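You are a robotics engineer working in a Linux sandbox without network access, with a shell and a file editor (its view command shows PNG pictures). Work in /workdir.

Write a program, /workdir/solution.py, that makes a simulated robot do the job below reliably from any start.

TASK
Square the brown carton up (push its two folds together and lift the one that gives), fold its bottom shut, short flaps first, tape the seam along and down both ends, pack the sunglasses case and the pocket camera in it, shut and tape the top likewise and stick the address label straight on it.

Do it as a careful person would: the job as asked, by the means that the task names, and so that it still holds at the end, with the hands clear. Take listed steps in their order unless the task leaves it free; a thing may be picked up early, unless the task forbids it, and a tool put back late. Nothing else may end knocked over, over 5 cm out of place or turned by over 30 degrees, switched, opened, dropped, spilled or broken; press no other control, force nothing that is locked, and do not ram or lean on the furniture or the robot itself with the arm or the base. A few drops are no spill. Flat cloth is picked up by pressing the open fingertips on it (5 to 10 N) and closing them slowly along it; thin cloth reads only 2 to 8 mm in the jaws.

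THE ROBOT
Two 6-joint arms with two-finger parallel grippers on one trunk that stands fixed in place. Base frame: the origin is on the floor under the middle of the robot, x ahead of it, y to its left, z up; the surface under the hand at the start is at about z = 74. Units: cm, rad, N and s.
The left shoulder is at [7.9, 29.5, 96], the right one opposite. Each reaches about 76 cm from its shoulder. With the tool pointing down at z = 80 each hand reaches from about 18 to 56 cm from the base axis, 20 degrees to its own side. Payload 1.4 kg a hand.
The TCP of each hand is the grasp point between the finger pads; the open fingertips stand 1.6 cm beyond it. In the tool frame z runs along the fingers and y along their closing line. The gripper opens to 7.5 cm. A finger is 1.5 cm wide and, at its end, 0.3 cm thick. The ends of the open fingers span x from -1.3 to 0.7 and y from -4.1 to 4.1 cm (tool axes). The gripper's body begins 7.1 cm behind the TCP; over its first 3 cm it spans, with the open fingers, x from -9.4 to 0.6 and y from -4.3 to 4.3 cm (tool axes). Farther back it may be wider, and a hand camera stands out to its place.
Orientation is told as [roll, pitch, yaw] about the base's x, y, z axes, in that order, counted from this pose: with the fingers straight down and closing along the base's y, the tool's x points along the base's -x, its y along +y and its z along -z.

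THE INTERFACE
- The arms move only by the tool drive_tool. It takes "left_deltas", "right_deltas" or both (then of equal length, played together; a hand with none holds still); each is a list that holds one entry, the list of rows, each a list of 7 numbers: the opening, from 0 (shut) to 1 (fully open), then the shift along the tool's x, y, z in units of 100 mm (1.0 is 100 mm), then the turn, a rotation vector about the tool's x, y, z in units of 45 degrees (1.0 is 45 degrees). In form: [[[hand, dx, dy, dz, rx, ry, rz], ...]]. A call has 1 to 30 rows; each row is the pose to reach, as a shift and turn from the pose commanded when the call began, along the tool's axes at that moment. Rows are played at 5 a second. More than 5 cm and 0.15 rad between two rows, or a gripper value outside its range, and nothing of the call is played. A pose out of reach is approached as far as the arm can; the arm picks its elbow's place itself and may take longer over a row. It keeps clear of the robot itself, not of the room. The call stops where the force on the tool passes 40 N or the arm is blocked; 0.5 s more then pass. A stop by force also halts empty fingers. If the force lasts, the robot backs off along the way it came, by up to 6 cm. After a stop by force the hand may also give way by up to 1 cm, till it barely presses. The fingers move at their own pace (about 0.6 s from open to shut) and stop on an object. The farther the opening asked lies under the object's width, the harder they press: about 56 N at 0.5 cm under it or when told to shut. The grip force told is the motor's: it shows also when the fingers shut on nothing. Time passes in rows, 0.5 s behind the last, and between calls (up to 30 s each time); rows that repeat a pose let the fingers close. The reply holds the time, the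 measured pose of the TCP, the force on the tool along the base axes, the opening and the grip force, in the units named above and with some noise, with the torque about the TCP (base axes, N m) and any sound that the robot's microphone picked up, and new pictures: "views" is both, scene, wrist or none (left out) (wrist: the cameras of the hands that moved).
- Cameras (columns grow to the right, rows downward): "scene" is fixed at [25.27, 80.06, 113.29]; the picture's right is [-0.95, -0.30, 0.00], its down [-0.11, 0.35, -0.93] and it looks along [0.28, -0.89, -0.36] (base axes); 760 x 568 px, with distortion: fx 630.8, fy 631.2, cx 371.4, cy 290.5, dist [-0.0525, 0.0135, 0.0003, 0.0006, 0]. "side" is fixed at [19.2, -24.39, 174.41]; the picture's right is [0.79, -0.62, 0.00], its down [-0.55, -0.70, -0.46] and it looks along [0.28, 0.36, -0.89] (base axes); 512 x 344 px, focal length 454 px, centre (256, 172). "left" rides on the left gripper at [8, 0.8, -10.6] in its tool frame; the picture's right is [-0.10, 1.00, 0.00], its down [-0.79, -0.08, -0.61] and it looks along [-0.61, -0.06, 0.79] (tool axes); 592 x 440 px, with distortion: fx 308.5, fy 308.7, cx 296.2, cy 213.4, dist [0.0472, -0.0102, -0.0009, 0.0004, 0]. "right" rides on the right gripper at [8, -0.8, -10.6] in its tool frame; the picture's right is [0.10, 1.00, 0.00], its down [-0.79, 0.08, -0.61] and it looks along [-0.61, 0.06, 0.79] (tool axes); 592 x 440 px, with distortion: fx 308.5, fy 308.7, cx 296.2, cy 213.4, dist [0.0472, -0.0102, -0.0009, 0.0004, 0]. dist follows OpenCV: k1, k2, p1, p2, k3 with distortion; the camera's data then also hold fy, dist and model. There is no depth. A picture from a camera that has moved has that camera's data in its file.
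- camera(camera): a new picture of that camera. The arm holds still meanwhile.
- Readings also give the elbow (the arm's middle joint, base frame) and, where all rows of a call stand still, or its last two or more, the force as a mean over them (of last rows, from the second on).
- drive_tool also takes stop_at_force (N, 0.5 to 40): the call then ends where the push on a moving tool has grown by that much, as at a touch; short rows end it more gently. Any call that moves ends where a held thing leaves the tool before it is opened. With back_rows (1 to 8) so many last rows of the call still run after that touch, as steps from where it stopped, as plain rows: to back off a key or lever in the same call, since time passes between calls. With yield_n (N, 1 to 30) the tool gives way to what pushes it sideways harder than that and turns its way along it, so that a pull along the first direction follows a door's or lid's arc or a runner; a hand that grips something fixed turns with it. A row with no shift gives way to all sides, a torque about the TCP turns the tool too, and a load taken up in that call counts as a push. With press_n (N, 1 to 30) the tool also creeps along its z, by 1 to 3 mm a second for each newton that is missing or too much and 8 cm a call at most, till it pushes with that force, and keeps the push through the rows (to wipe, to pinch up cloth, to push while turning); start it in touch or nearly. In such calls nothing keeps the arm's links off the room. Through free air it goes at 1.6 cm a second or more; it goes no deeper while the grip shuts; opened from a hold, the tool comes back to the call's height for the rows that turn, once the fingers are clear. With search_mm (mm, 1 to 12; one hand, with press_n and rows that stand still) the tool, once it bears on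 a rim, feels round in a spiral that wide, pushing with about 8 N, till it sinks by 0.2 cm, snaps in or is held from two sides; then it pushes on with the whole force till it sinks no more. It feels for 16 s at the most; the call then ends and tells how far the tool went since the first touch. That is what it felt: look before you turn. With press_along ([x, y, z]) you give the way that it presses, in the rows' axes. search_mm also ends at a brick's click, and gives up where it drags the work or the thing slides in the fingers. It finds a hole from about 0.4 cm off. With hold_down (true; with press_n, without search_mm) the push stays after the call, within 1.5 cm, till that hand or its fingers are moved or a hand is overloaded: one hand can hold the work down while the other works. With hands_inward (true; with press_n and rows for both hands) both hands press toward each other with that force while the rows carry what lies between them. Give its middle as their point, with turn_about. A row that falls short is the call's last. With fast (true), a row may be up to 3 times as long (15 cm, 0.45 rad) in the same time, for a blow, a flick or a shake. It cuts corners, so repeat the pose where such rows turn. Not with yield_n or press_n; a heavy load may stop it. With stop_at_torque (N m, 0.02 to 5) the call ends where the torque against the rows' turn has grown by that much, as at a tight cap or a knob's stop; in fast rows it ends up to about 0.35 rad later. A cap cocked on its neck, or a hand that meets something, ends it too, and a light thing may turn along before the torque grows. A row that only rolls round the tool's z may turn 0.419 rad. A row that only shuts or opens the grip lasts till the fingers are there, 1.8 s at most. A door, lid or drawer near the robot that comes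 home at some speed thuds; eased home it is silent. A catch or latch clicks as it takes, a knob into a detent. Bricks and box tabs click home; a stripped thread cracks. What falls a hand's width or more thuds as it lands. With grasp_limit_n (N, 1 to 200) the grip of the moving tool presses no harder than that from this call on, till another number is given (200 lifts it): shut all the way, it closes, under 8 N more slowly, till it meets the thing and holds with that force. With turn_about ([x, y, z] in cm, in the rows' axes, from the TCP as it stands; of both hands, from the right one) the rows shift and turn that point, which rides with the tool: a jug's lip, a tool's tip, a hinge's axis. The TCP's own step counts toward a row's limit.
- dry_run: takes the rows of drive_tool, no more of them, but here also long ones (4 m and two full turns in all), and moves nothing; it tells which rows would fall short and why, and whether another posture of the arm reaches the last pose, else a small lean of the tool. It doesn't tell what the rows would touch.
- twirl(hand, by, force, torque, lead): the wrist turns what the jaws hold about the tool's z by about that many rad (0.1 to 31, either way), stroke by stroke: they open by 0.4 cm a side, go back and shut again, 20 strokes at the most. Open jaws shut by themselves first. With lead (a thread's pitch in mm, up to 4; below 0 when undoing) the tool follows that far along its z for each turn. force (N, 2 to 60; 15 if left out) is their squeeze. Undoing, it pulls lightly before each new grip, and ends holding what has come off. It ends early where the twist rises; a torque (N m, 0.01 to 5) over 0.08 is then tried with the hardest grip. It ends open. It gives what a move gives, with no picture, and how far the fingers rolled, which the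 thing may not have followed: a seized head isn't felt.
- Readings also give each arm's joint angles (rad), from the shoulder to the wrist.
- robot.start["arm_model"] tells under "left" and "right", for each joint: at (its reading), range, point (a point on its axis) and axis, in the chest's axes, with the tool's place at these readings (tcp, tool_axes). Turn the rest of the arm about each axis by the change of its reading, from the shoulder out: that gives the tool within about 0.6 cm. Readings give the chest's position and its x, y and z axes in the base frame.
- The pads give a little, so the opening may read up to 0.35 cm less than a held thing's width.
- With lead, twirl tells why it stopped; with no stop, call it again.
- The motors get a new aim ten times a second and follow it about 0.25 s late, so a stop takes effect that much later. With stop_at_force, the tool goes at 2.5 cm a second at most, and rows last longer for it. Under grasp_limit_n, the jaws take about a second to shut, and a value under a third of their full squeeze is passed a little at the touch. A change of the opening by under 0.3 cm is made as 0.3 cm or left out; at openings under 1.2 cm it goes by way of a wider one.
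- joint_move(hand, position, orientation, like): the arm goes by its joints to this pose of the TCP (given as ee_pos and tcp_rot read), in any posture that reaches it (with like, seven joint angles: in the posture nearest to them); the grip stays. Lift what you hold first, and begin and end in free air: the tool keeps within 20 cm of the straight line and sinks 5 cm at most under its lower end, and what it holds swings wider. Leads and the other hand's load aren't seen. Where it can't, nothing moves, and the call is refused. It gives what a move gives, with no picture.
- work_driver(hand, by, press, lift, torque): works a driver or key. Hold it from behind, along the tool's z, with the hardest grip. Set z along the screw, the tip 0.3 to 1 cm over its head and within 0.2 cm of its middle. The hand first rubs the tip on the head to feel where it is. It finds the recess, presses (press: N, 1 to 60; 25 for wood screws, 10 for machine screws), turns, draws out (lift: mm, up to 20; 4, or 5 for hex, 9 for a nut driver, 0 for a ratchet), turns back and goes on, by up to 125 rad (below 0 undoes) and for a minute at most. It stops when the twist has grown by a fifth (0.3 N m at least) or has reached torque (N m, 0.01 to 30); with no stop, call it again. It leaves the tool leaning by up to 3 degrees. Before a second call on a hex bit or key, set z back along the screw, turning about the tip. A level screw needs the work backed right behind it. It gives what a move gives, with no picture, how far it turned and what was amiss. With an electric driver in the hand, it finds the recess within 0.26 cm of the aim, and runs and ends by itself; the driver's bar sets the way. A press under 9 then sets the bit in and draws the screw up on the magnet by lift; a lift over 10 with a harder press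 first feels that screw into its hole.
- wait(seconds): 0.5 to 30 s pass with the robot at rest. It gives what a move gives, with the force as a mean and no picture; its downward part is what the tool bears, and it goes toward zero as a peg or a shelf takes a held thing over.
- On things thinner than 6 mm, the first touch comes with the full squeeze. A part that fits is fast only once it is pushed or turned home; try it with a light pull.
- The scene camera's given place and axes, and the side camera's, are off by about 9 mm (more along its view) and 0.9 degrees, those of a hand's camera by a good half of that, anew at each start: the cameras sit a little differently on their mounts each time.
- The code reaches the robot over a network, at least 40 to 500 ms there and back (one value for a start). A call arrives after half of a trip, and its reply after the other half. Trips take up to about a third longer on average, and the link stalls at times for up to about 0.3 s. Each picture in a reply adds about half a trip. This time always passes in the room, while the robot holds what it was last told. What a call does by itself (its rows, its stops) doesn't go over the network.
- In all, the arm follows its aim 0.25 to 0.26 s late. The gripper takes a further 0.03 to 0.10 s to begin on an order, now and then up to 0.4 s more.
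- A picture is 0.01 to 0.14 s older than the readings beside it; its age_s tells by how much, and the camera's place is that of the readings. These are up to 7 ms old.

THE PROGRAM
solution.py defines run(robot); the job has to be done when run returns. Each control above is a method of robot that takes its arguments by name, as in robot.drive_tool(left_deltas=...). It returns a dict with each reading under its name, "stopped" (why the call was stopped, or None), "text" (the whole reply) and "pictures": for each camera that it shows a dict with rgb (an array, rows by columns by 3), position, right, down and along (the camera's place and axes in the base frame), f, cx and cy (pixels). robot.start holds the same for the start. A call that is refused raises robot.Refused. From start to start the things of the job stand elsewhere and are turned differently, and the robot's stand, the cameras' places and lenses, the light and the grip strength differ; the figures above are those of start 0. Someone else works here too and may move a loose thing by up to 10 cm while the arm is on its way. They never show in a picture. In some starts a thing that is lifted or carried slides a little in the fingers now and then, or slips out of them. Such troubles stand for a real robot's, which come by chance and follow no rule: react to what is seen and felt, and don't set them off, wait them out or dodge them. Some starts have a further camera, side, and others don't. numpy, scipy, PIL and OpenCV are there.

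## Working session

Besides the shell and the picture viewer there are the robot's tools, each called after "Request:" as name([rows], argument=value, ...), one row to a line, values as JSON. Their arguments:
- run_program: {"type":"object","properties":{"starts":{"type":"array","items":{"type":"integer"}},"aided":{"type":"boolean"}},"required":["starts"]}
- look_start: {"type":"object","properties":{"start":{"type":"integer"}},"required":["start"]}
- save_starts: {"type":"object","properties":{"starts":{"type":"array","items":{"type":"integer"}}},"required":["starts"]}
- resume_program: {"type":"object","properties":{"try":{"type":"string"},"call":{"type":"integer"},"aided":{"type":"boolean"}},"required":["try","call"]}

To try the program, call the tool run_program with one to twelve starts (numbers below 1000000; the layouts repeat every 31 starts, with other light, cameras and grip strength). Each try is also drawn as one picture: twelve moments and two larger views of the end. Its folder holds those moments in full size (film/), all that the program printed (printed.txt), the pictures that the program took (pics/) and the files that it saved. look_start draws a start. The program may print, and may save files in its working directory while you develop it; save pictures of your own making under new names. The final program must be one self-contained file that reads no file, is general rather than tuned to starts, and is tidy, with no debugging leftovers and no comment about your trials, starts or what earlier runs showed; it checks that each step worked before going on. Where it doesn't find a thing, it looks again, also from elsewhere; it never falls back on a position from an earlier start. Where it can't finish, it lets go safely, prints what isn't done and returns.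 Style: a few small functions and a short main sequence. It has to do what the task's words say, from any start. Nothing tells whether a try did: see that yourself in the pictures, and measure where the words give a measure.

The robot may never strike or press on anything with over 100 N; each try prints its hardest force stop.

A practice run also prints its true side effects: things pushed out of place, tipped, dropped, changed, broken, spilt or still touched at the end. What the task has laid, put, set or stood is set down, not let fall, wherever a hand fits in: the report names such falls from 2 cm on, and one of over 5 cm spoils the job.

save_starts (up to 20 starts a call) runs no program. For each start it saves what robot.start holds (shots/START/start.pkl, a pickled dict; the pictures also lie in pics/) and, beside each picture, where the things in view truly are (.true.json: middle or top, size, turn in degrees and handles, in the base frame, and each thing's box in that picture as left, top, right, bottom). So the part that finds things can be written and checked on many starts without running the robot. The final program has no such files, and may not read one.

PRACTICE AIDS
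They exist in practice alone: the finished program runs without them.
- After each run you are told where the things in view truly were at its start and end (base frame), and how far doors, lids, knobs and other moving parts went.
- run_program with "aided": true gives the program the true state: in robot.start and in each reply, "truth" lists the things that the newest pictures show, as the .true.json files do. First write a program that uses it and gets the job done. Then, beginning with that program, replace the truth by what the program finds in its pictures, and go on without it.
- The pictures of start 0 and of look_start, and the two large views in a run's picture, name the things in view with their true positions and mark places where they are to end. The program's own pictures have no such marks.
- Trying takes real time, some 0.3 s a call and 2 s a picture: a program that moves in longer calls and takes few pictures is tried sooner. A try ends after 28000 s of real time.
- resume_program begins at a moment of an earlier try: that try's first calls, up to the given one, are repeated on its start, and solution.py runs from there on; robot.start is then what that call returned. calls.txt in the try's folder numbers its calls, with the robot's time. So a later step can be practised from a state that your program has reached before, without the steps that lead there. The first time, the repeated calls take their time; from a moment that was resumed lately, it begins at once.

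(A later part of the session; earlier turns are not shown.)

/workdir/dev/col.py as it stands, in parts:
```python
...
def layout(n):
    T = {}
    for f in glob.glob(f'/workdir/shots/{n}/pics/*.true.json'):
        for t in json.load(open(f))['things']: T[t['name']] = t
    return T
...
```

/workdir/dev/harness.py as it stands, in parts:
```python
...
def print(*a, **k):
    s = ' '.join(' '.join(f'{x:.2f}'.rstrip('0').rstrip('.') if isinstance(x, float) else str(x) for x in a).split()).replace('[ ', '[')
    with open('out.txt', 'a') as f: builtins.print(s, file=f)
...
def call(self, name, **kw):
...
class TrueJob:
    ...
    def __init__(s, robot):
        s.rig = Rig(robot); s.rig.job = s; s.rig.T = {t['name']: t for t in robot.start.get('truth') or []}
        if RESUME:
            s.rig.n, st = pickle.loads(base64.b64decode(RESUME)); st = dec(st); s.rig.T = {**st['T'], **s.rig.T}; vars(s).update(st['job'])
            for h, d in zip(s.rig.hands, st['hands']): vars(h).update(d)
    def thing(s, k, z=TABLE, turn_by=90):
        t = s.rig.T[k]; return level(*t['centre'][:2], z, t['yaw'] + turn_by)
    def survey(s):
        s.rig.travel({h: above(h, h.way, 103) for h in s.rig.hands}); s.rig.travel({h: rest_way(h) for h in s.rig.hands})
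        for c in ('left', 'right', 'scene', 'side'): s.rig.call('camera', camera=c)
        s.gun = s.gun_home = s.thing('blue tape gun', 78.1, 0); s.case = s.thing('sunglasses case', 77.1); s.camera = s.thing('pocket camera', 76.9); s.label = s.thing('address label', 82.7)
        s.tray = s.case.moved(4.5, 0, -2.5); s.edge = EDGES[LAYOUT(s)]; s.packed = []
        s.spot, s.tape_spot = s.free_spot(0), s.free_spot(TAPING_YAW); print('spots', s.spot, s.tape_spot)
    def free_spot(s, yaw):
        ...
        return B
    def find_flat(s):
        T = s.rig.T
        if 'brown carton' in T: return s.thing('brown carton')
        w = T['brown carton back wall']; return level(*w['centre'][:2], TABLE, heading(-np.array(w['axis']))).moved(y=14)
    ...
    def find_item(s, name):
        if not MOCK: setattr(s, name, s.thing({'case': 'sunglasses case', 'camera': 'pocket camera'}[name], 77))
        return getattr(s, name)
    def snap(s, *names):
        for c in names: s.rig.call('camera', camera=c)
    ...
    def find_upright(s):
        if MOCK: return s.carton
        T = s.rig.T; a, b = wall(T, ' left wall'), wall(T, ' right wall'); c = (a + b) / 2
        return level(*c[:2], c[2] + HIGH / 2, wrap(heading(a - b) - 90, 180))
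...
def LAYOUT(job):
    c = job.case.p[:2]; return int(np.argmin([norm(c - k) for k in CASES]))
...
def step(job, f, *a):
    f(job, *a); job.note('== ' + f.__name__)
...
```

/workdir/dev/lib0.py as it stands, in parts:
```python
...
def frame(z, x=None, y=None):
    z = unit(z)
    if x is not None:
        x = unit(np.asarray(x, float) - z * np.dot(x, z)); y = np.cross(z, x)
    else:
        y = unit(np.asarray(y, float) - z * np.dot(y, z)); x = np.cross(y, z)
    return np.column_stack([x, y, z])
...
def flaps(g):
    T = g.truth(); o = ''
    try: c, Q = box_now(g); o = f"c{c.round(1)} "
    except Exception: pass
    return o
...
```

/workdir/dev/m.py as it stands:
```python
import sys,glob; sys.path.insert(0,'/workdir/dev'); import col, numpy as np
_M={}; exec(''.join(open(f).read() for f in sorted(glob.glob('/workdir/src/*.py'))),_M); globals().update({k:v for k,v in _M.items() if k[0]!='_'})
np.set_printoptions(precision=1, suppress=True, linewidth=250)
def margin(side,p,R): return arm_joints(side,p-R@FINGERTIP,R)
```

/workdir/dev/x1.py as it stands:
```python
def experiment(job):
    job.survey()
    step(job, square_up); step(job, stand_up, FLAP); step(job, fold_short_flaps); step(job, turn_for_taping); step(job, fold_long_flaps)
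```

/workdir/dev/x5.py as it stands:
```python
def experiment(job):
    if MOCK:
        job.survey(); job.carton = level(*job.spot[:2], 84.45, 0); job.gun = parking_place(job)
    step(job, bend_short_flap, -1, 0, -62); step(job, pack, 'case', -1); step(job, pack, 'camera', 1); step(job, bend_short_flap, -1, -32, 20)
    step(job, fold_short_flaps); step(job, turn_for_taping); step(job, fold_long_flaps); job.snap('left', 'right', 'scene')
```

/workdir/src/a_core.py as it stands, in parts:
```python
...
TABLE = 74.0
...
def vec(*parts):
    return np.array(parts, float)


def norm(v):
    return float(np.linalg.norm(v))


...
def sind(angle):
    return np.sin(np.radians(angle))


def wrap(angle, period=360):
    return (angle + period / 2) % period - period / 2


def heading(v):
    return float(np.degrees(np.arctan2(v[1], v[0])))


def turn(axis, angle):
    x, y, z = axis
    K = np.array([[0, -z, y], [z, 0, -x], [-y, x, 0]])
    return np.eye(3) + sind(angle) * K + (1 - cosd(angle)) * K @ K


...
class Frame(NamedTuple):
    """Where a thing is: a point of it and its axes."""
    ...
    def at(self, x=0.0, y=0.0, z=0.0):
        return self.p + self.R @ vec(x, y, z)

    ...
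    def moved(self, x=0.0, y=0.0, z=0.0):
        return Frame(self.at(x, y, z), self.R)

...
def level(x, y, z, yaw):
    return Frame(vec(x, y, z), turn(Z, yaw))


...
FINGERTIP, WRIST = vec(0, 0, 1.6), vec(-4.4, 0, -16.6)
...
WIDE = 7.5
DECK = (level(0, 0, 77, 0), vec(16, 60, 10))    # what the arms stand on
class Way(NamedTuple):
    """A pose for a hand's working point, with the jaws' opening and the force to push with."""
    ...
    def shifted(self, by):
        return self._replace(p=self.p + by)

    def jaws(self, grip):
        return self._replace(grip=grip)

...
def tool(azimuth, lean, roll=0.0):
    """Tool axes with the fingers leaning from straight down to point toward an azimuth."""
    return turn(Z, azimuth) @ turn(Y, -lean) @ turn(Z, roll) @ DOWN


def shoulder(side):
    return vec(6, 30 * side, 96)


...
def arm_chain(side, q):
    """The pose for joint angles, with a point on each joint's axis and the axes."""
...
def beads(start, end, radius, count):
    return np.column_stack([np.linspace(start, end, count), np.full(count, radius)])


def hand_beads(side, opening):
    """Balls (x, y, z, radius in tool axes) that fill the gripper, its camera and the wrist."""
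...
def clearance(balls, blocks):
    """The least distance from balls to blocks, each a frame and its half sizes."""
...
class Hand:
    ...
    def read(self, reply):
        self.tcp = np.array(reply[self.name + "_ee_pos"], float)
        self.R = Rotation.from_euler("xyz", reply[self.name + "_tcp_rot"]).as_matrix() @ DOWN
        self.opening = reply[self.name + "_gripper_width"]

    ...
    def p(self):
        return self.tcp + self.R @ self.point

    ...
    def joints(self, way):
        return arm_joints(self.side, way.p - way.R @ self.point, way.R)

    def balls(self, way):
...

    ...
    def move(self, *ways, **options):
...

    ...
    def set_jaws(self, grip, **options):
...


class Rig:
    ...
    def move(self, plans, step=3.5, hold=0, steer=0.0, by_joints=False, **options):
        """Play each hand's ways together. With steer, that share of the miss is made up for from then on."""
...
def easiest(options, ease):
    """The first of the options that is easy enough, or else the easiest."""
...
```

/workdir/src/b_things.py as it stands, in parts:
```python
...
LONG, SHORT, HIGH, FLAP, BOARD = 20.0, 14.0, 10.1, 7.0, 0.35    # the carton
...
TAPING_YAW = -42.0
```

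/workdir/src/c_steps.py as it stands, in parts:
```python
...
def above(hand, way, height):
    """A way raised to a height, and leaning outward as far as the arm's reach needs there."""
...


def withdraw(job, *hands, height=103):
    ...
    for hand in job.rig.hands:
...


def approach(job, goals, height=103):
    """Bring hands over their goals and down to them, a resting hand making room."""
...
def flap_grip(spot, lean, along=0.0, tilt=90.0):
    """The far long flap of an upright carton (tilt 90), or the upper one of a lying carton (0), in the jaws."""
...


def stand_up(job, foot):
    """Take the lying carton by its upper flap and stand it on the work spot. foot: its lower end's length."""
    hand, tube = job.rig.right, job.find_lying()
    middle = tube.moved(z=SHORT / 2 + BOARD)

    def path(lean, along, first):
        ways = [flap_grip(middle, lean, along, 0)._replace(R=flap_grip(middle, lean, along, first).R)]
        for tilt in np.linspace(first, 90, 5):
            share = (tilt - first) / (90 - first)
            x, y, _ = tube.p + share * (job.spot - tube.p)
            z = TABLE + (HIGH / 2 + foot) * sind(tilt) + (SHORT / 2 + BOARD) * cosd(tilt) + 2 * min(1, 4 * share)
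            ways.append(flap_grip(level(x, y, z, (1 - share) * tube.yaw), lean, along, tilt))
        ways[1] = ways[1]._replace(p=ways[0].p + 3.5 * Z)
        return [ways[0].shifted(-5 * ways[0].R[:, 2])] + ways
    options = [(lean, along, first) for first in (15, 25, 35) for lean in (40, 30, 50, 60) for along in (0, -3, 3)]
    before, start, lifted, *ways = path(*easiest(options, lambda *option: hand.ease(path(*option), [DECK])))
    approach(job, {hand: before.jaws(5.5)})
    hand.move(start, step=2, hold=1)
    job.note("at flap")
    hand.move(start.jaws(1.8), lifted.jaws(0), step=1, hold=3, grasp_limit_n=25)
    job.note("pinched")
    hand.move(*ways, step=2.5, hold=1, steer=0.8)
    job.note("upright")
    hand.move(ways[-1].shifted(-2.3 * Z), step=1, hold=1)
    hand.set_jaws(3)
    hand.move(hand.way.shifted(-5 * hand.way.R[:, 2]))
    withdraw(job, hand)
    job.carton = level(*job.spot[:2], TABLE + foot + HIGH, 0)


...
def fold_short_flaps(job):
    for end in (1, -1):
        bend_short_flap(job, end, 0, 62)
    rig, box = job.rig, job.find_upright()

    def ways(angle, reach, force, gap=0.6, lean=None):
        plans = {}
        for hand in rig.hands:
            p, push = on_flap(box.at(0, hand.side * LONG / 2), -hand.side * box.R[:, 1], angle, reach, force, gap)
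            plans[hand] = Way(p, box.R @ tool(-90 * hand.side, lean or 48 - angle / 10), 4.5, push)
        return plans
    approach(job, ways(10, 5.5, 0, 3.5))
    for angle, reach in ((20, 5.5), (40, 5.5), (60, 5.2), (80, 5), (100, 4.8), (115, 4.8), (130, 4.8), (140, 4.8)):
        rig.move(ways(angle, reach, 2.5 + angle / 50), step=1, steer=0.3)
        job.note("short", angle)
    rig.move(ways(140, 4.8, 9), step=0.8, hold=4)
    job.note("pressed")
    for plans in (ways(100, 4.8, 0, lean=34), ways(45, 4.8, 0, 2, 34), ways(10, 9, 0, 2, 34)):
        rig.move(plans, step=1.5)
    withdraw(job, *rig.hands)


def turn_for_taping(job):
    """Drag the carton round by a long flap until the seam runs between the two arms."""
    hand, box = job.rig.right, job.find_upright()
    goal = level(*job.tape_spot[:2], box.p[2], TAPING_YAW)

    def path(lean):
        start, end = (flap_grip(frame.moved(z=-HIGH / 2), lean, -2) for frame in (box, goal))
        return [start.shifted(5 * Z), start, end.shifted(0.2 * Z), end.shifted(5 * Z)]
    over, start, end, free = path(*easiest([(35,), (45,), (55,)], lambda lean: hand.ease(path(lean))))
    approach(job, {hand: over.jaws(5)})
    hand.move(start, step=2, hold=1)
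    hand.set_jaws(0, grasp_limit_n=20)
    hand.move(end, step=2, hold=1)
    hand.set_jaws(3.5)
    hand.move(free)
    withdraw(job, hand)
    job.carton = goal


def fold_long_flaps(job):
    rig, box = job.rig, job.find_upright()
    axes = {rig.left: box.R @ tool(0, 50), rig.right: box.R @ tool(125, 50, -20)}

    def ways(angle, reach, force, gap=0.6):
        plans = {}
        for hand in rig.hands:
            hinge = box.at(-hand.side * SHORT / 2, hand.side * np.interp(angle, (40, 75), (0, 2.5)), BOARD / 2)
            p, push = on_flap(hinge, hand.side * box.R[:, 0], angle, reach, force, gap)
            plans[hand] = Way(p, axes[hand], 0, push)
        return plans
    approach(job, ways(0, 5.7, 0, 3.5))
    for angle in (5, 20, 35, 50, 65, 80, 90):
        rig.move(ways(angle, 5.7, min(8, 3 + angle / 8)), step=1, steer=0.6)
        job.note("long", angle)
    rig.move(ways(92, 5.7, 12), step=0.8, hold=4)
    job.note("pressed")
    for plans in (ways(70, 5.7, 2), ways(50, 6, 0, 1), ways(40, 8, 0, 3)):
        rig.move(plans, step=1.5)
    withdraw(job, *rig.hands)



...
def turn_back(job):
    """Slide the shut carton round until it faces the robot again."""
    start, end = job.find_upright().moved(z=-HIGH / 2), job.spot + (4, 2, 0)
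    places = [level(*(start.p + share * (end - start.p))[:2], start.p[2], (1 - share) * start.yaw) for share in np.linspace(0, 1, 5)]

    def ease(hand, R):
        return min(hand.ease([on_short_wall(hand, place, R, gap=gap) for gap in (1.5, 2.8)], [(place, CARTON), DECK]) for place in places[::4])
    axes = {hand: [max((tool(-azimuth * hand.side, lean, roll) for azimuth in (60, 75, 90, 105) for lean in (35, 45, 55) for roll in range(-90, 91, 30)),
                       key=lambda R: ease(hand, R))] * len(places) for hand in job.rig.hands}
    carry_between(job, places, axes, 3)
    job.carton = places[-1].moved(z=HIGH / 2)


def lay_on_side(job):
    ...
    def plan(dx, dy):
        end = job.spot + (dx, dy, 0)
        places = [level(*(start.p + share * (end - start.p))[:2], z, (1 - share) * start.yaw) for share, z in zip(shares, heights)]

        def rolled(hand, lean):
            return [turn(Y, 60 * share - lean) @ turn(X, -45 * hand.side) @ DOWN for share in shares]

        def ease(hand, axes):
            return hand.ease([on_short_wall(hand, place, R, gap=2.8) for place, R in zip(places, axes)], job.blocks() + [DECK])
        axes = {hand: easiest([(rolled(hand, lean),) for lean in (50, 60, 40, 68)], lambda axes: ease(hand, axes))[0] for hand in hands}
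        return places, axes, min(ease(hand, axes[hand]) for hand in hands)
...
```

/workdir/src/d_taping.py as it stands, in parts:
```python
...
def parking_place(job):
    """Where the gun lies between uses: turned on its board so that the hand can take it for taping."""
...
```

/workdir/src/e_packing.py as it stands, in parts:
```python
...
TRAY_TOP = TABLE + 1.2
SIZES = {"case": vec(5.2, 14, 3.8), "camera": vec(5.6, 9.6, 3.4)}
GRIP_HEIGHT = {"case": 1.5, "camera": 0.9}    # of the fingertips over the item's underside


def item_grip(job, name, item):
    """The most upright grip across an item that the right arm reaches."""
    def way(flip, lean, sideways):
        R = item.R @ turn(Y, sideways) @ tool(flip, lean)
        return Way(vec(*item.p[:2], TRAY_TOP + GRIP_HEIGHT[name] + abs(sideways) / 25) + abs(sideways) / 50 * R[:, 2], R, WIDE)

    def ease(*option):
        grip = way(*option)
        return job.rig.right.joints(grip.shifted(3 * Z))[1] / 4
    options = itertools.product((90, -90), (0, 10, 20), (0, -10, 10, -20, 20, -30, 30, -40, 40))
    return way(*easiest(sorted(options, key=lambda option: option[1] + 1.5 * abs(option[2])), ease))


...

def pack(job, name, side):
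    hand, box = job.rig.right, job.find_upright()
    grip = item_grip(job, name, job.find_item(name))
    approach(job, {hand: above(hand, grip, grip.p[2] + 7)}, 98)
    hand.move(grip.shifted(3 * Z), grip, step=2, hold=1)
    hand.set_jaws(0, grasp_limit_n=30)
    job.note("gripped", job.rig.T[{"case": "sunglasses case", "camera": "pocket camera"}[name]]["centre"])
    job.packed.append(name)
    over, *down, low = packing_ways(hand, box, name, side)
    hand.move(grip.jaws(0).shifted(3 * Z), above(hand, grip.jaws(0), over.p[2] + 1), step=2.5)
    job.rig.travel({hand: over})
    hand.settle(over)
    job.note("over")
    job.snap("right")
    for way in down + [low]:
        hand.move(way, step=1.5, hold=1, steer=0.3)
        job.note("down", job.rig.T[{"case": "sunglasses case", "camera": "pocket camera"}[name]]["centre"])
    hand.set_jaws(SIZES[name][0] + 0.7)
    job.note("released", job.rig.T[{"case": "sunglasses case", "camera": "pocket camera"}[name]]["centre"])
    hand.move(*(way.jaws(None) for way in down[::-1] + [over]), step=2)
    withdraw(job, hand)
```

```bash
cd /workdir/dev && cat > t7.py <<'EOF'
from m import *
for n in range(31):
    T=col.layout(n); out=[]
    for k in ('sunglasses case','pocket camera'):
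        t=T[k]; it=level(*t['centre'][:2],76.5,t['yaw']+90)
        def m(flip,lean,sw):
            R=it.R@turn(Y,sw)@tool(flip,lean); return min(margin(-1,it.p+z*Z,R)[1] for z in (0,3))
        best=[(lean,sw,flip) for lean in (-13,-6,0,10,20) for sw in (0,-8,8,-16,16,-24,24,-32,32,-40,40) for flip in (90,-90) if m(flip,lean,sw)>3]
        best.sort(key=lambda o: 7*sind(o[0]+13)+2.8*sind(max(0,abs(o[1])-8)))
        d=it.p-shoulder(-1)
        out.append(f"r{norm(d[:2]):.0f} ax{wrap(it.yaw+90-heading(d),180):.0f} {best[0] if best else None}")
    print(n,out)
EOF
python3 t7.py
```

```text
0 ['r60 ax81 (-13, 24, 90)', 'r68 ax82 (-13, 40, 90)']
1 ['r32 ax73 (-13, 0, 90)', 'r24 ax68 (-13, 0, 90)']
2 ['r35 ax84 (-13, 0, 90)', 'r27 ax82 (-13, 0, 90)']
3 ['r39 ax71 (-13, 0, 90)', 'r31 ax66 (-13, 0, 90)']
4 ['r46 ax64 (-13, 0, 90)', 'r39 ax59 (-13, 0, 90)']
5 ['r45 ax-90 (-13, 0, 90)', 'r53 ax-90 (-13, 8, 90)']
6 ['r33 ax-86 (-13, 0, 90)', 'r25 ax-85 (-13, 0, 90)']
7 ['r45 ax83 (-13, 0, 90)', 'r36 ax82 (-13, 0, 90)']
8 ['r47 ax70 (-13, 0, 90)', 'r40 ax66 (-13, 0, 90)']
9 ['r52 ax78 (-13, 0, 90)', 'r60 ax80 (-13, 24, 90)']
10 ['r53 ax-15 (10, 16, 90)', 'r56 ax-24 (10, 24, 90)']
11 ['r51 ax-15 (10, 0, 90)', 'r53 ax-24 (10, 8, 90)']
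12 ['r41 ax45 (-13, 0, 90)', 'r35 ax35 (-13, 0, 90)']
13 ['r43 ax-50 (-13, 0, -90)', 'r37 ax-42 (-13, 0, -90)']
14 ['r46 ax72 (-13, 0, 90)', 'r38 ax68 (-13, 0, 90)']
15 ['r44 ax79 (-13, 0, 90)', 'r36 ax76 (-13, 0, 90)']
16 ['r31 ax1 (-13, 0, -90)', 'r32 ax16 (-13, 0, -90)']
17 ['r35 ax-31 (-13, 0, -90)', 'r32 ax-18 (-13, 0, -90)']
18 ['r40 ax15 (-13, 0, -90)', 'r43 ax26 (-13, 0, -90)']
19 ['r37 ax-2 (-13, 0, 90)', 'r38 ax-14 (-13, 0, 90)']
20 ['r42 ax89 (-13, 0, 90)', 'r33 ax88 (-13, 0, 90)']
21 ['r50 ax63 (-13, 0, -90)', 'r43 ax58 (-13, 0, 90)']
22 ['r36 ax-77 (-13, 0, 90)', 'r45 ax-80 (-13, 0, 90)']
23 ['r52 ax89 (-13, 8, 90)', 'r61 ax90 (-13, 24, 90)']
24 ['r44 ax-74 (-13, 0, 90)', 'r52 ax-77 (-13, 0, -90)']
25 ['r46 ax89 (-13, 0, 90)', 'r55 ax89 (-13, 8, 90)']
26 ['r35 ax12 (-13, 0, 90)', 'r34 ax-2 (-13, 0, 90)']
27 ['r34 ax54 (-13, 0, 90)', 'r28 ax44 (-13, 0, 90)']
28 ['r33 ax69 (-13, 0, 90)', 'r26 ax63 (-13, 0, 90)']
29 ['r32 ax-87 (-13, 0, 90)', 'r24 ax-86 (-13, 0, 90)']
30 ['r49 ax-90 (-13, 0, 90)', 'r41 ax-90 (-13, 0, 90)']
```

```bash
cd /workdir && python3 - <<'EOF'
import re
s=open('src/c_steps.py').read()
s=s.replace('''def stand_up(job, foot):
    """Take the lying carton by its upper flap and stand it on the work spot. foot: its lower end's length."""''','''def stand_up(job, spot, foot):
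    """Take the lying carton by its upper flap and stand it on a spot. foot: its lower end's length."""''')
s=s.replace("x, y, _ = tube.p + share * (job.spot - tube.p)","x, y, _ = tube.p + share * (spot.p - tube.p)")
s=s.replace("level(x, y, z, (1 - share) * tube.yaw), lean, along, tilt))","level(x, y, z, tube.yaw + share * (spot.yaw - tube.yaw)), lean, along, tilt))")
s=s.replace("job.carton = level(*job.spot[:2], TABLE + foot + HIGH, 0)","job.carton = spot.moved(z=foot + HIGH)")
a=s.index('def turn_for_taping'); b=s.index('def fold_long_flaps')
s=s[:a]+'''def drag_to(job, spot):
    """Slide the open carton to a spot by its far long flap."""
    hand, box = job.rig.right, job.find_upright()
    goal = spot.moved(z=box.p[2] - TABLE)
    if norm(goal.p - box.p) < 1.5 and abs(goal.yaw - box.yaw) < 6:
        return

    def path(lean):
        start, end = (flap_grip(frame.moved(z=-HIGH / 2), lean, -2) for frame in (box, goal))
        return [start.shifted(5 * Z), start, end.shifted(0.2 * Z), end.shifted(5 * Z)]
    over, start, end, free = path(*easiest([(35,), (45,), (55,), (25,)], lambda lean: hand.ease(path(lean))))
    approach(job, {hand: over.jaws(5)})
    hand.move(start, step=2, hold=1)
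    hand.set_jaws(0, grasp_limit_n=20)
    hand.move(end, step=2, hold=1)
    hand.set_jaws(3.5)
    hand.move(free)
    withdraw(job, hand)
    job.carton = goal


'''+s[b:]
s=s.replace("job.spot + (4, 2, 0)","job.spot.at(4, 2)").replace("end = job.spot + (dx, dy, 0)","end = job.spot.at(dx, dy)")
s=s.replace('''    rig.move(ways(140, 4.8, 9), step=0.8, hold=4)
''','''    rig.move(ways(140, 4.8, 9), step=0.8, hold=1)
    rig.call("wait", seconds=30)
''')
s=s.replace('''    rig.move(ways(92, 5.7, 12), step=0.8, hold=4)
''','''    rig.move(ways(92, 5.7, 12), step=0.8, hold=1)
    rig.call("wait", seconds=30)
''')
open('src/c_steps.py','w').write(s)

s=open('src/e_packing.py').read()
a=s.index('def item_grip'); b=s.index('def pack(')
s=s[:a]+'''def item_grip(job, item, name):
    """The grip across an item that comes nearest to the hand's tilt in the carton."""
    def way(flip, lean, sideways):
        R = item.R @ turn(Y, sideways) @ tool(flip, lean)
        return Way(vec(*item.p[:2], TRAY_TOP + GRIP_HEIGHT[name] + abs(sideways) / 25) + abs(sideways) / 50 * R[:, 2], R, WIDE)

    def ease(*option):
        grip = way(*option)
        return min(job.rig.right.joints(grip.shifted(3 * Z))[1] / 3, clearance(job.rig.right.balls(grip), job.blocks(name)) / 0.3)
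    options = itertools.product((90, -90), (PACKING_TILT, -5, 3, 11, 20), (0, -8, 8, -16, 16, -24, 24, -32, 32, -40, 40))
    return way(*easiest(sorted(options, key=lambda option: 2 * option[1] + abs(option[2])), ease))


def packing_ways(hand, box, name, side):
    """Down the middle of the carton, across to one long wall with the wrist leaning away from it, and down."""
    floor = box.moved(z=BOARD + GRIP_HEIGHT[name] - HIGH)
    wall = SHORT / 2 - SIZES[name][0] / 2 - 0.8

    def path(flip):
        def way(x, z, lean, tilt=PACKING_TILT):
            return Way(floor.at(x, -2 * np.sign(flip), z), box.R @ turn(Y, -lean) @ tool(flip, tilt), 0)
        return [above(hand, way(0, 10, 0, 0), TABLE + HIGH + FLAP + 5.5), above(hand, way(0, 10, 0, -4), TABLE + HIGH + FLAP - 3), way(0, 7, 0),
                way(0.8 * side, 5, 7 * side), way(wall * side, 4.4, 15 * side), way(wall * side, 0, 15 * side)]
    return path(*easiest([(90,), (-90,)], lambda flip: hand.ease(path(flip))))


def packing_spot(job):
    """The free place nearest to the work spot where the right hand reaches down into the carton."""
    def ease(spot):
        if not job.is_free(spot, 4.5, 1.5):
            return -100
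        return min(job.rig.right.ease(packing_ways(job.rig.right, spot.moved(z=HIGH + BOARD), "case", side)[2:], [DECK]) for side in (-1, 1)) * 2
    shifts = sorted(itertools.product((0, -2, -4, -6), range(4, -14, -2), (0, 15, 30, 45)), key=lambda shift: norm(vec(*shift) / (1, 1, 4)))
    return easiest([(level(*job.spot.at(dx, dy), yaw),) for dx, dy, yaw in shifts], ease)[0]


'''+s[b:]
s=s.replace("item_grip(job, name, job.find_item(name))","item_grip(job, job.find_item(name), name)")
s=s.replace('GRIP_HEIGHT = {','PACKING_TILT = -13    # lifts the hand\'s camera clear of the short flap\nGRIP_HEIGHT = {')
s=s.replace('''    for way in down + [low]:
        hand.move(way, step=1.5, hold=1, steer=0.3)''','''    for way in down + [low]:
        hand.move(way, step=1.5, hold=1, steer=0.3)''')
open('src/e_packing.py','w').write(s)

s=open('dev/harness.py').read()
a=s.index("        s.spot, s.tape_spot"); b=s.index("    def find_flat")
s=s[:a]+'''        s.spots()
    def spots(s):
        s.spot, s.tape_spot = s.free_spot(0), s.free_spot(TAPING_YAW); print('spots', s.spot.p, s.tape_spot.p)
    def is_free(s, b, from_edge, from_tray):
        pts = np.array([[*b.at(i * 7.3, j * 10.3, 0.6), 0] for i in np.linspace(-1, 1, 7) for j in np.linspace(-1, 1, 9)])
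        return b.p[0] >= s.edge + from_edge and clearance(pts, [(s.tray, vec(16.5, 8.5, 0.6))]) > from_tray
    def free_spot(s, yaw):
        x = max(36, s.edge + (8.5 if yaw == 0 else 10.5))
        for y in np.arange(0, 20, 0.5):
            b = level(x, y, TABLE, yaw)
            if s.is_free(b, 0, 2.5): break
        return b
    def blocks(s, but=None):
        B = [(s.tray, vec(16.5, 8.5, 0.6)), (s.label.moved(1.4, 0, -3.8), vec(7.2, 6, 3.8))]
        if 'case' not in s.packed + [but]: B.append((s.case, vec(2.6, 7, 1.9)))
        if 'camera' not in s.packed + [but]: B.append((s.camera, vec(2.8, 4.8, 1.7)))
        if s.gun is not None: B += [*[(Frame(s.gun.at(4.1, 1), turn(Z, a)), vec(4.9, 2.7, 2.9)) for a in (0, 60, 120)], (s.gun.moved(-9.3, -1.7), vec(6, 1.1, 1.7)), (s.gun.moved(11, -3.5), vec(4.3, 2.8, 2.9))]
        return B
'''+s[b:]
s=s.replace("            for h, d in zip(s.rig.hands, st['hands']): vars(h).update(d)\n","            for h, d in zip(s.rig.hands, st['hands']): vars(h).update(d)\n            s.spots()\n")
open('dev/harness.py','w').write(s)
open('dev/x1.py','w').write('''def experiment(job):
    job.survey()
    step(job, square_up); step(job, stand_up, job.spot, FLAP); step(job, fold_short_flaps); step(job, drag_to, job.tape_spot); step(job, fold_long_flaps)
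''')
open('dev/x5.py','w').write('''def experiment(job):
    if MOCK:
        job.survey(); job.carton = level(*job.spot.at(7, 3), 0); job.gun = parking_place(job)
    spot = packing_spot(job)
    builtins.print(LAYOUT(job), spot.p - job.spot.p, round(spot.yaw), end='; ')
    step(job, stand_up, spot, 0.5); step(job, pack, 'case', -1); step(job, pack, 'camera', 1); step(job, drag_to, job.spot)
    step(job, fold_short_flaps); step(job, drag_to, job.tape_spot); step(job, fold_long_flaps); job.snap('left', 'right', 'scene')
''')
EOF
dev/mk x5.py 046 220 && time dev/mock
```

```text
0 [0. 0. 0.] 30; 1 [ 0. -2.  0.] 0; 2 [ 0. -2.  0.] 0; 3 [-4.  0.  0.] 0; 8 [-2.  0.  0.] 15; 9 [ 0. -2.  0.] 0; 10 [-2. -4.  0.] 30; 11 [-2. -2.  0.] 0; 20 [ 0. -2.  0.] 0; 21 [-4. -4.  0.] 15; 22 [-2.  0.  0.] 0; 23 [0. 0. 0.] 15; 28 [-4.  0.  0.] 0; 29 [-2.  0.  0.] 0; 30 [-2. -2.  0.] 0; 4 [-2.  0.  0.] 30; 5 [-2. -2.  0.] 0; 6 [ 0. -2.  0.] 0; 7 [-2. -2.  0.] 0; 12 [0. 2. 0.] 30; 13 [-4. -4.  0.] 0; 14 [-4. -2.  0.] 15; 15 [ 0. -2.  0.] 0; 16 [ 0. -2.  0.] 0; 17 [0. 0. 0.] 30; 18 [0. 0. 0.] 15; 19 [-4.  0.  0.] 0; 24 [ 0. -2.  0.] 0; 25 [ 0. -2.  0.] 0; 26 [0. 0. 0.] 30; 27 [0. 0. 0.] 30; calls 113 seconds 184.2
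stand_up r.reach 7 10:-16.2@522 12:-6.2@522 0:-5.0@522 17:-4.8@522 4:-3.2@522
pack r.reach 3 8:-2.6@891 23:1.5@901 0:1.6@885
pack r.things 30 1:-1.4@886 2:-1.4@886 3:-1.4@886 4:-1.4@886 6:-1.4@886
drag_to r.reach 8 10:-20.4@594 12:-11.6@594 17:-9.8@594 0:-8.9@594 4:-8.9@594
real	0m32.633s
user	1m1.357s
sys	0m0.544s
```

```bash
cd /workdir && python3 - <<'EOF'
s=open('src/c_steps.py').read()
a=s.index('def drag_to'); b=s.index('def fold_long_flaps')
s=s[:a]+'''def drag_to(job, spot, near_enough=1.5):
    """Slide the open carton to a spot by one of its long flaps."""
    hand, box = job.rig.right, job.find_upright()
    goal = spot.moved(z=box.p[2] - TABLE)
    if norm(goal.p - box.p) < near_enough and abs(goal.yaw - box.yaw) < 7:
        return

    def path(back, lean):
        start, end = (flap_grip(frame.moved(-back, 0, -HIGH / 2), lean, -2) for frame in (box, goal))
        return [start.shifted(5 * Z), start, end.shifted(0.2 * Z), end.shifted(5 * Z)]
    options = itertools.product((0, SHORT + BOARD), (35, 45, 55, 25, 15))
    over, start, end, free = path(*easiest(options, lambda *option: hand.ease(path(*option), [DECK])))
    approach(job, {hand: over.jaws(5)})
    hand.move(start, step=2, hold=1)
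    hand.set_jaws(0, grasp_limit_n=20)
    hand.move(end, step=2, hold=1)
    hand.set_jaws(3.5)
    hand.move(free)
    withdraw(job, hand)
    job.carton = goal


'''+s[b:]
open('src/c_steps.py','w').write(s)
open('dev/x5.py','w').write('''def experiment(job):
    if MOCK:
        job.survey(); job.carton = level(*job.spot.at(7, 3), 0); job.gun = parking_place(job)
    spot = packing_spot(job)
    step(job, stand_up, job.spot if spot.yaw else spot, 0.5); step(job, drag_to, spot); step(job, pack, 'case', -1); step(job, pack, 'camera', 1); step(job, drag_to, job.spot, 3)
    step(job, fold_short_flaps); step(job, drag_to, job.tape_spot); step(job, fold_long_flaps); job.snap('left', 'right', 'scene')
''')
EOF
dev/mk x5.py 046 220 && dev/mock
```

```text
calls 104 seconds 171.2
pack r.reach 3 8:-2.6@892 23:1.5@902 0:1.6@886
pack r.things 30 1:-1.4@887 2:-1.4@887 3:-1.4@887 4:-1.4@887 6:-1.4@887
```

Request:
resume_program(try="046_start15", call=220, aided=true)

```text
start 15: the program ran to its end; ended at 665 s after 112 calls; force stops 0; side effects: none; picture: runs/049_start15/film.png
truly, at the start (base frame, cm): brown carton middle [42.8, 9.9, 74.2], turned -93.0 degrees; sunglasses case middle [49.8, -32.9, 77.1], turned -105.0 degrees; brown carton inside top [38.3, 10.2, 81.3], turned -93.0 degrees; pocket camera middle [41.8, -30.8, 76.9], turned -105.0 degrees; address label middle [61.2, -35.8, 82.7], turned -105.0 degrees; brown carton left bottom flap middle [34.7, 13.3, 74.8], turned to 0.0 degrees (shut 90.0, open 0.0); brown carton front bottom flap middle [34.1, 10.4, 74.2], turned to 0.0 degrees (shut 90.0, open 0.0); brown carton left wall middle [42.9, 12.9, 74.8], turned to 2.0 degrees (shut 90.0, open 0.0); brown carton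 back bottom flap middle [33.5, -3.6, 75.1], turned to 0.0 degrees (shut 90.0, open 0.0); brown carton back wall middle [42.1, -4.0, 75.1], turned to 178.0 degrees (shut 90.0, open 0.0); brown carton right bottom flap middle [33.7, -6.6, 74.4], turned to -0.0 degrees (shut 90.0, open 0.0); brown carton left top flap middle [51.2, 12.5, 74.8], turned to 0.0 degrees (shut 90.0, open 0.0); brown carton right wall middle [41.9, -7.1, 74.4], turned to 2.0 degrees (shut 90.0, open 0.0); brown carton front top flap middle [51.4, 9.5, 74.2], turned to 0.0 degrees (shut 90.0, open 0.0); brown carton back top flap middle [50.7, -4.5, 75.1], turned to 0.0 degrees (shut 90.0, open 0.0); blue tape gun middle [45.5, 31.2, 78.1], turned 4.0 degrees
truly, at the end (base frame, cm): brown carton middle [41.4, -4.2, 79.2], turned -133.0 degrees; sunglasses case middle [33.6, 1.5, 76.6], turned -141.0 degrees; pocket camera middle [36.9, -3.2, 76.4], turned -137.0 degrees; address label middle [61.2, -35.8, 82.7], turned -105.0 degrees; brown carton back top flap middle [33.0, 3.7, 86.4], turned to 53.1 degrees (shut 90.0, open 0.0); brown carton right top flap middle [31.6, -4.1, 84.1], turned to 87.2 degrees (shut 90.0, open 0.0); brown carton front top flap middle [39.3, -2.3, 86.4], turned to 53.1 degrees (shut 90.0, open 0.0); brown carton right wall middle [29.2, -6.7, 79.2], turned to 90.2 degrees (shut 90.0, open 0.0); brown carton left top flap middle [40.7, 5.6, 84.1], turned to 87.2 degrees (shut 90.0, open 0.0); brown carton back wall middle [31.0, 5.7, 79.2], turned to 89.8 degrees (shut 90.0, open 0.0); brown carton left wall middle [43.1, 8.1, 79.2], turned to 90.2 degrees (shut 90.0, open 0.0); brown carton right bottom flap middle [31.6, -4.1, 74.5], turned to 89.7 degrees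 (shut 90.0, open 0.0); brown carton back bottom flap middle [33.6, 3.2, 74.2], turned to 90.0 degrees (shut 90.0, open 0.0); brown carton left bottom flap middle [40.7, 5.6, 74.5], turned to 89.7 degrees (shut 90.0, open 0.0); brown carton front bottom flap middle [38.8, -1.8, 74.2], turned to 90.0 degrees (shut 90.0, open 0.0); blue tape gun middle [40.0, 35.1, 78.1], turned -53.0 degrees
truly, parts that move: brown carton left bottom flap turns from 90 (shut) to 0 (open) degrees: 0 at the start, 0 to 90 on the way, 89.7 at the end; brown carton front bottom flap turns from 90 (shut) to 0 (open) degrees: 0 at the start, 0 to 90.3 on the way, 90 at the end; brown carton left wall turns from 90 (shut) to 0 (open) degrees: 2 at the start, 2 to 90.5 on the way, 90.2 at the end; brown carton back bottom flap turns from 90 (shut) to 0 (open) degrees: 0 at the start, 0 to 90.3 on the way, 90 at the end; brown carton back wall turns from 90 (shut) to 0 (open) degrees: 178 at the start, 89.5 to 178 on the way, 89.8 at the end; brown carton right bottom flap turns from 90 (shut) to 0 (open) degrees: -0 at the start, -0 to 90 on the way, 89.7 at the end; brown carton left top flap turns from 90 (shut) to 0 (open) degrees: 0 at the start, -2.2 to 138.4 on the way, 87.2 at the end; brown carton right wall turns from 90 (shut) to 0 (open) degrees: 2 at the start, 2 to 90.5 on the way, 90.2 at the end
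```

```bash
cd /workdir && dev/o | sed 's/ bbf=90//; s/ fbf=90//; s/ lbf=90//; s/ rbf=90//; s/ lw=90//' | cut -c1-200
```

```text
/workdir/runs/049_start15
spots [36. 0. 74.] [36. 0. 74.]
[223] at flap R[34.5 2.7 88.4]e[0.1 0.1 0.1] C[43.6,2.9,88.5]y-89t180 btf=1 ftf=-1
[224] pinched R[34.8 2.8 92. ]e[-0.2 0.1 0.1]w0.3 C[43.3,2.6,89.2]y-90t170 btf=1 ftf=-6
[225] upright R[43.1 -2.1 90.3]e[0. 0.1 0.3]w0.3 C[42.5,-2.5,81.8]y-93t89 btf=1 ftf=-2
[230] == stand_up C[42.7,-2.6,79.2]y-92t90 btf=1 ftf=-1
[230] == drag_to C[42.7,-2.6,79.2]y-92t90 btf=1 ftf=-1
[234] gripped [49.7, -32.8, 77.1] R[49.9 -32.9 76.6]e[-0.1 -0. 0.1]w5.18 C[42.7,-2.6,79.2]y-92t90 btf=1 ftf=-1
[238] over R[35.5 -4.2 96.4]e[0. -0. 0.2]w5.18 C[42.7,-2.6,79.2]y-92t90 btf=1 ftf=-1
[240] down [35.3, -4.8, 89.0] R[35.4 -4.1 88.3]e[0.1 -0.1 -0.2]w5.18 C[42.7,-2.6,79.2]y-92t90 btf=1 ftf=-1
[241] down [35.6, -4.7, 83.7] R[35.6 -4.1 83.1]e[-0.1 -0.1 -0.1]w5.18 C[42.7,-2.6,79.2]y-92t90 btf=1 ftf=-1
[242] down [34.7, -4.4, 81.9] R[34.7 -3.9 81.2]e[0. -0.3 -0.2]w5.18 C[42.7,-2.6,79.2]y-92t90 btf=1 ftf=-1
[243] down [32.3, -4.5, 81.2] R[32. -3.9 80.4]e[-0.1 -0.2 -0. ]w5.18 C[42.7,-2.6,79.2]y-92t90 btf=1 ftf=-1
[244] down [34.2, -2.5, 79.1] R[34. -1.9 78.3]e[-2.1 -2.2 -2.3]w5.18 C[42.9,-2.3,79.6]y-92t88 btf=1 ftf=-1 ltf=-1
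[245] STOP stopped in row 2 (right hand): the arm was blocked (forearm on something outside); the commanded pose is now the measured one []
[245] released [34.1, -2.4, 76.6] R[34. -1.8 78.3]e[0. 0. 0.] C[42.7,-2.6,79.2]y-94t90 btf=1 ftf=-1 ltf=-2
[248] == pack C[42.7,-2.6,79.2]y-94t90 btf=1 ftf=-1 ltf=1
[252] gripped [41.5, -30.6, 76.9] R[41.7 -30.8 76. ]e[0.1 -0. 0.1]w5.67 C[42.7,-2.6,79.2]y-94t90 btf=1 ftf=-1 ltf=1
[257] over R[35.3 -3.9 96.6]e[0. -0.1 -0. ]w5.67 C[42.7,-2.6,79.2]y-94t90 btf=1 ftf=-1 ltf=1
[259] down [35.3, -4.6, 89.1] R[35.3 -4.1 88.2]e[0. 0. -0.1]w5.67 C[42.7,-2.6,79.2]y-94t90 btf=1 ftf=-1 ltf=1
[260] down [35.4, -4.3, 83.3] R[35.4 -3.9 82.4]e[0. -0.1 0. ]w5.67 C[42.7,-2.6,79.2]y-94t90 btf=1 ftf=-1 ltf=1
[261] down [36.0, -4.5, 80.8] R[36.1 -4. 80. ]e[0.1 -0.1 0.4]w5.67 C[42.7,-2.6,79.2]y-94t90 btf=1 ftf=-1 ltf=1
[262] down [37.6, -4.9, 80.8] R[38. -4.5 80.1]e[0.7 0.2 -0.3]w5.62 C[42.9,-2.8,79.2]y-95t90 btf=1 ftf=-1 ltf=1
[263] down [38.0, -5.0, 80.8] R[38.4 -4.6 79.8]e[0.3 0.3 -4.4]w5.59 C[42.9,-2.8,79.2]y-95t90 btf=1 ftf=-1 ltf=1
[264] released [39.7, -5.1, 77.9] R[39. -4.5 79.6]e[-0.2 0.2 -4.2] C[43.3,-2.9,79.2]y-96t90 btf=1 ftf=-2 ltf=1
[267] == pack C[43.3,-2.9,79.2]y-96t90 btf=1 ftf=-2 ltf=1
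[267] == drag_to C[43.3,-2.9,79.2]y-96t90 btf=1 ftf=-2 ltf=1
[271] pinched right 28 R[36. 7.8 88.9]e[-0.3 -0.6 -0.2]w2.43 C[43.3,-2.9,79.2]y-96t90 btf=1 ftf=-2 ltf=7
[272] bent R[35.5 4.3 86.8]e[-0.1 -0.2 -0.4]w0.3 C[42.8,-3.7,79.2]y-98t89 btf=1 ftf=-2 ltf=61
[281] pinched left 28 L[32.7 -11.6 88.5]e[0.2 0.2 0.2]w2.7 C[42.8,-3.7,79.2]y-98t90 btf=1 ftf=-1 ltf=29 rtf=3
[282] bent L[33.3 -8.4 86.2]e[0. 0. 0.2]w0.3 C[42.8,-3.3,79.2]y-97t90 btf=1 ftf=-1 ltf=29 rtf=60
[290] short 20 L[36.3 5.6 89.9]e[0.4 0.7 -0.3] R[34.3 -10.2 89.7]e[0.3 -0.6 -0. ] C[42.7,-3.2,79.2]y-97t90 btf=1 ftf=-1 ltf=29 rtf=29
[291] short 40 L[36. 4.2 88.7]e[0.5 0.4 0.1] R[34.5 -8.8 88.6]e[0.3 -0.3 0.2] C[42.7,-3.2,79.2]y-97t90 btf=1 ftf=-1 ltf=38 rtf=36
[292] short 60 L[36. 3.2 87.4]e[0.4 0.3 -0.1] R[34.7 -7.8 87.4]e[0.2 -0.2 -0. ] C[42.8,-3.2,79.2]y-97t90 btf=1 ftf=-1 ltf=55 rtf=52
[293] short 80 L[36. 2.6 85.8]e[0.3 0.3 -0.1] R[34.9 -7.1 85.9]e[0.2 -0.3 -0.2] C[42.8,-3.2,79.2]y-97t90 btf=1 ftf=-1 ltf=74 rtf=74
[294] short 100 L[36.4 2.9 83.6]e[-0.1 -0. 0.4] R[35.1 -7.4 83.9]e[-0.1 0. 0.1] C[42.8,-3.2,79.2]y-97t90 btf=1 ftf=-1 ltf=100 rtf=101
[295] short 115 L[36.6 3.6 82.4]e[-0.3 -0.5 0.3] R[35.1 -7.9 82.6]e[-0.1 0.3 0.1] C[42.8,-3.2,79.2]y-97t90 btf=1 ftf=-1 ltf=117 rtf=122
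[296] short 130 L[36.5 4.3 80.9]e[-0.1 -0.7 0.7] R[35.1 -8.5 81.6]e[-0.1 0.3 -0. ] C[42.8,-3.2,79.2]y-97t90 btf=1 ftf=-1 ltf=138 rtf=138
[297] short 140 L[36.6 4.3 80.8]e[-0.2 -0.1 0.2] R[35.1 -8.5 81.6]e[-0.2 -0.1 -0.6] C[42.8,-3.2,79.2]y-97t90 btf=1 ftf=-1 ltf=138 rtf=138
[299] pressed L[36.7 4.4 80.6]e[-0.2 -0.2 0.3] R[34.9 -8.6 81.5]e[-0. -0. -0.5] C[42.8,-3.2,79.2]y-97t90 btf=1 ftf=-1 ltf=138 rtf=138
[304] == fold_short_flaps C[42.8,-3.2,79.2]y-97t90 btf=1 ftf=-1 ltf=84 rtf=84
[313] == drag_to C[41.4,-4.3,79.2]y-133t90 btf=1 ftf=-1 ltf=84 rtf=84
[316] long 5 L[31.5 4.8 91.1]e[-0.5 0.7 -0.9] R[40.6 -4.2 89.8]e[0.7 0. 0.4] C[41.4,-4.3,79.2]y-133t90 btf=8 ftf=6 ltf=84 rtf=84
[317] long 20 L[32.8 3.7 90.6]e[-0.7 0.8 -0.6] R[40.1 -3.6 89.7]e[0.2 0.4 0.3] C[41.4,-4.3,79.2]y-133t90 btf=22 ftf=14 ltf=84 rtf=84
[318] long 35 L[34. 2.6 89.7]e[-0.8 0.9 -0.3] R[38.9 -2.4 89. ]e[0.4 0.2 0.4] C[41.4,-4.2,79.2]y-133t90 btf=38 ftf=34 ltf=86 rtf=85
[319] long 50 L[34.8 1.9 88.5]e[-0.3 1.3 0. ] R[38. -1.7 88.2]e[-0.1 -0.2 0.3] C[41.4,-4.2,79.2]y-133t90 btf=53 ftf=50 ltf=87 rtf=87
[320] long 65 L[35.6 2.4 86.5]e[0.3 1. 0.9] R[37.7 -1.5 87.7]e[-1.2 -0.6 -0.3] C[41.4,-4.2,79.2]y-133t90 btf=71 ftf=57 ltf=88 rtf=88
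[321] long 80 L[37.4 4.3 84.7]e[-0.5 -0.8 1.4] R[36.9 -1.8 86.9]e[-1.3 -0.4 -0.9] C[41.4,-4.2,79.2]y-133t90 btf=90 ftf=67 ltf=90 rtf=90
[322] long 90 L[38. 3.5 84.5]e[-1. -0.1 0.5] R[36.4 -2. 86. ]e[-0.9 -0. -1. ] C[41.4,-4.2,79.2]y-133t90 btf=90 ftf=78 ltf=90 rtf=90
[324] pressed L[37.5 3.2 84.4]e[-0.5 0.2 0.5] R[34.1 -2.8 84.8]e[1.3 0.8 -0. ] C[41.4,-4.2,79.2]y-133t90 btf=90 ftf=90 ltf=90 rtf=90
[329] == fold_long_flaps C[41.4,-4.2,79.2]y-133t90 btf=53 ftf=53 ltf=87 rtf=87
```

```bash
cd /workdir && cd dev && cat > t7.py <<'EOF'
from m import *
import itertools
def balls(p,R,op):
    b=hand_beads(-1,op); o=np.column_stack([(b[:,:3]-FINGERTIP)@R.T+p,b[:,3]])
    q,m=margin(-1,p,R); _,_,pts,ax=arm_chain(-1,q)
    return np.vstack([o,beads(pts[4]+3*ax[4],pts[4]+7.6*ax[4],2.9,4)]),m
def walls(B):
    W=lambda x,y,hx,hy:(B.moved(x,y,8.7),vec(hx,hy,8.75))
    return [W(0,10.17,7,.17),W(0,-10.17,7,.17),W(7.17,0,.17,10),W(-7.17,0,.17,10)]
for yaw in (-42,-20,0,20,45):
    B=level(35,-1,74,yaw); Wl=walls(B)
    for x in (-3.2,-1,3.2):
        best=[]
        for flip,tilt,lean in itertools.product((90,-90),(-12,-8,-4,0,4),range(-20,26,5)):
            R=B.R@turn(Y,-lean)@tool(flip,tilt)
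            if margin(-1,B.at(x,0,3),R)[1]<0: continue
            for y in np.arange(-2.5,2.6,0.5):
                for z in np.arange(2.2,7,0.4):
                    if clearance(balls(B.at(x,y,z),R,5.6)[0],Wl)>-0.05: best.append((round(z-2.2,1),flip,tilt,lean,float(y))); break
        best.sort(); print(yaw,x,len([b for b in best if b[0]<=best[0][0]+0.4]) if best else 0,[tuple(map(float,b)) for b in best[:3]])
EOF
time python3 t7.py
```

```text
-42 -3.2 2 [(0.8, 90.0, 0.0, -15.0, 0.5), (1.2, 90.0, 0.0, -20.0, 0.5), (1.6, 90.0, -4.0, -15.0, -0.5)]
-42 -1 3 [(0.0, 90.0, 0.0, -5.0, 0.5), (0.0, 90.0, 0.0, 0.0, 0.5), (0.4, 90.0, 0.0, -10.0, 0.5)]
-42 3.2 4 [(0.8, 90.0, 0.0, 15.0, 0.5), (1.2, 90.0, -4.0, 15.0, -0.5), (1.2, 90.0, -4.0, 15.0, 0.0)]
-20 -3.2 1 [(1.2, 90.0, 0.0, -15.0, 0.5), (2.0, 90.0, -4.0, -15.0, -0.5), (2.0, 90.0, -4.0, -15.0, 0.0)]
-20 -1 2 [(0.0, 90.0, 0.0, 0.0, 0.5), (0.4, 90.0, 0.0, -5.0, 0.5), (0.8, 90.0, -4.0, -5.0, 0.0)]
-20 3.2 2 [(0.0, 90.0, 0.0, 15.0, 0.5), (0.4, 90.0, 0.0, 20.0, 0.5), (0.8, 90.0, -4.0, 15.0, -0.5)]
0 -3.2 1 [(2.0, 90.0, 0.0, -15.0, 0.5), (2.8, 90.0, -4.0, -15.0, -0.5), (2.8, 90.0, -4.0, -15.0, 0.0)]
0 -1 2 [(0.0, 90.0, 0.0, 0.0, 0.5), (0.4, 90.0, 0.0, -5.0, 0.5), (0.8, 90.0, -4.0, 0.0, -0.5)]
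0 3.2 6 [(0.0, 90.0, 0.0, 15.0, 0.5), (0.0, 90.0, 0.0, 20.0, 0.5), (0.4, 90.0, -4.0, 15.0, -0.5)]
20 -3.2 12 [(2.4, -90.0, -4.0, -15.0, 0.0), (2.4, -90.0, -4.0, -15.0, 0.5), (2.4, -90.0, 0.0, -15.0, -0.5)]
20 -1 7 [(0.0, -90.0, -4.0, 0.0, 0.0), (0.0, -90.0, -4.0, 0.0, 0.5), (0.0, -90.0, 0.0, 0.0, -0.5)]
20 3.2 41 [(0.0, -90.0, -12.0, 15.0, 1.5), (0.0, -90.0, -12.0, 15.0, 2.0), (0.0, -90.0, -12.0, 15.0, 2.5)]
45 -3.2 8 [(2.4, -90.0, 0.0, -15.0, -0.5), (2.4, 90.0, 0.0, -15.0, 0.5), (2.8, -90.0, -4.0, -15.0, 0.0)]
45 -1 6 [(0.0, -90.0, 0.0, 0.0, -0.5), (0.0, 90.0, 0.0, 0.0, 0.5), (0.4, -90.0, -4.0, 0.0, 0.0)]
45 3.2 54 [(0.0, -90.0, -12.0, 15.0, 1.5), (0.0, -90.0, -12.0, 15.0, 2.0), (0.0, -90.0, -12.0, 15.0, 2.5)]
real	0m46.450s
user	0m45.729s
sys	0m0.142s
```

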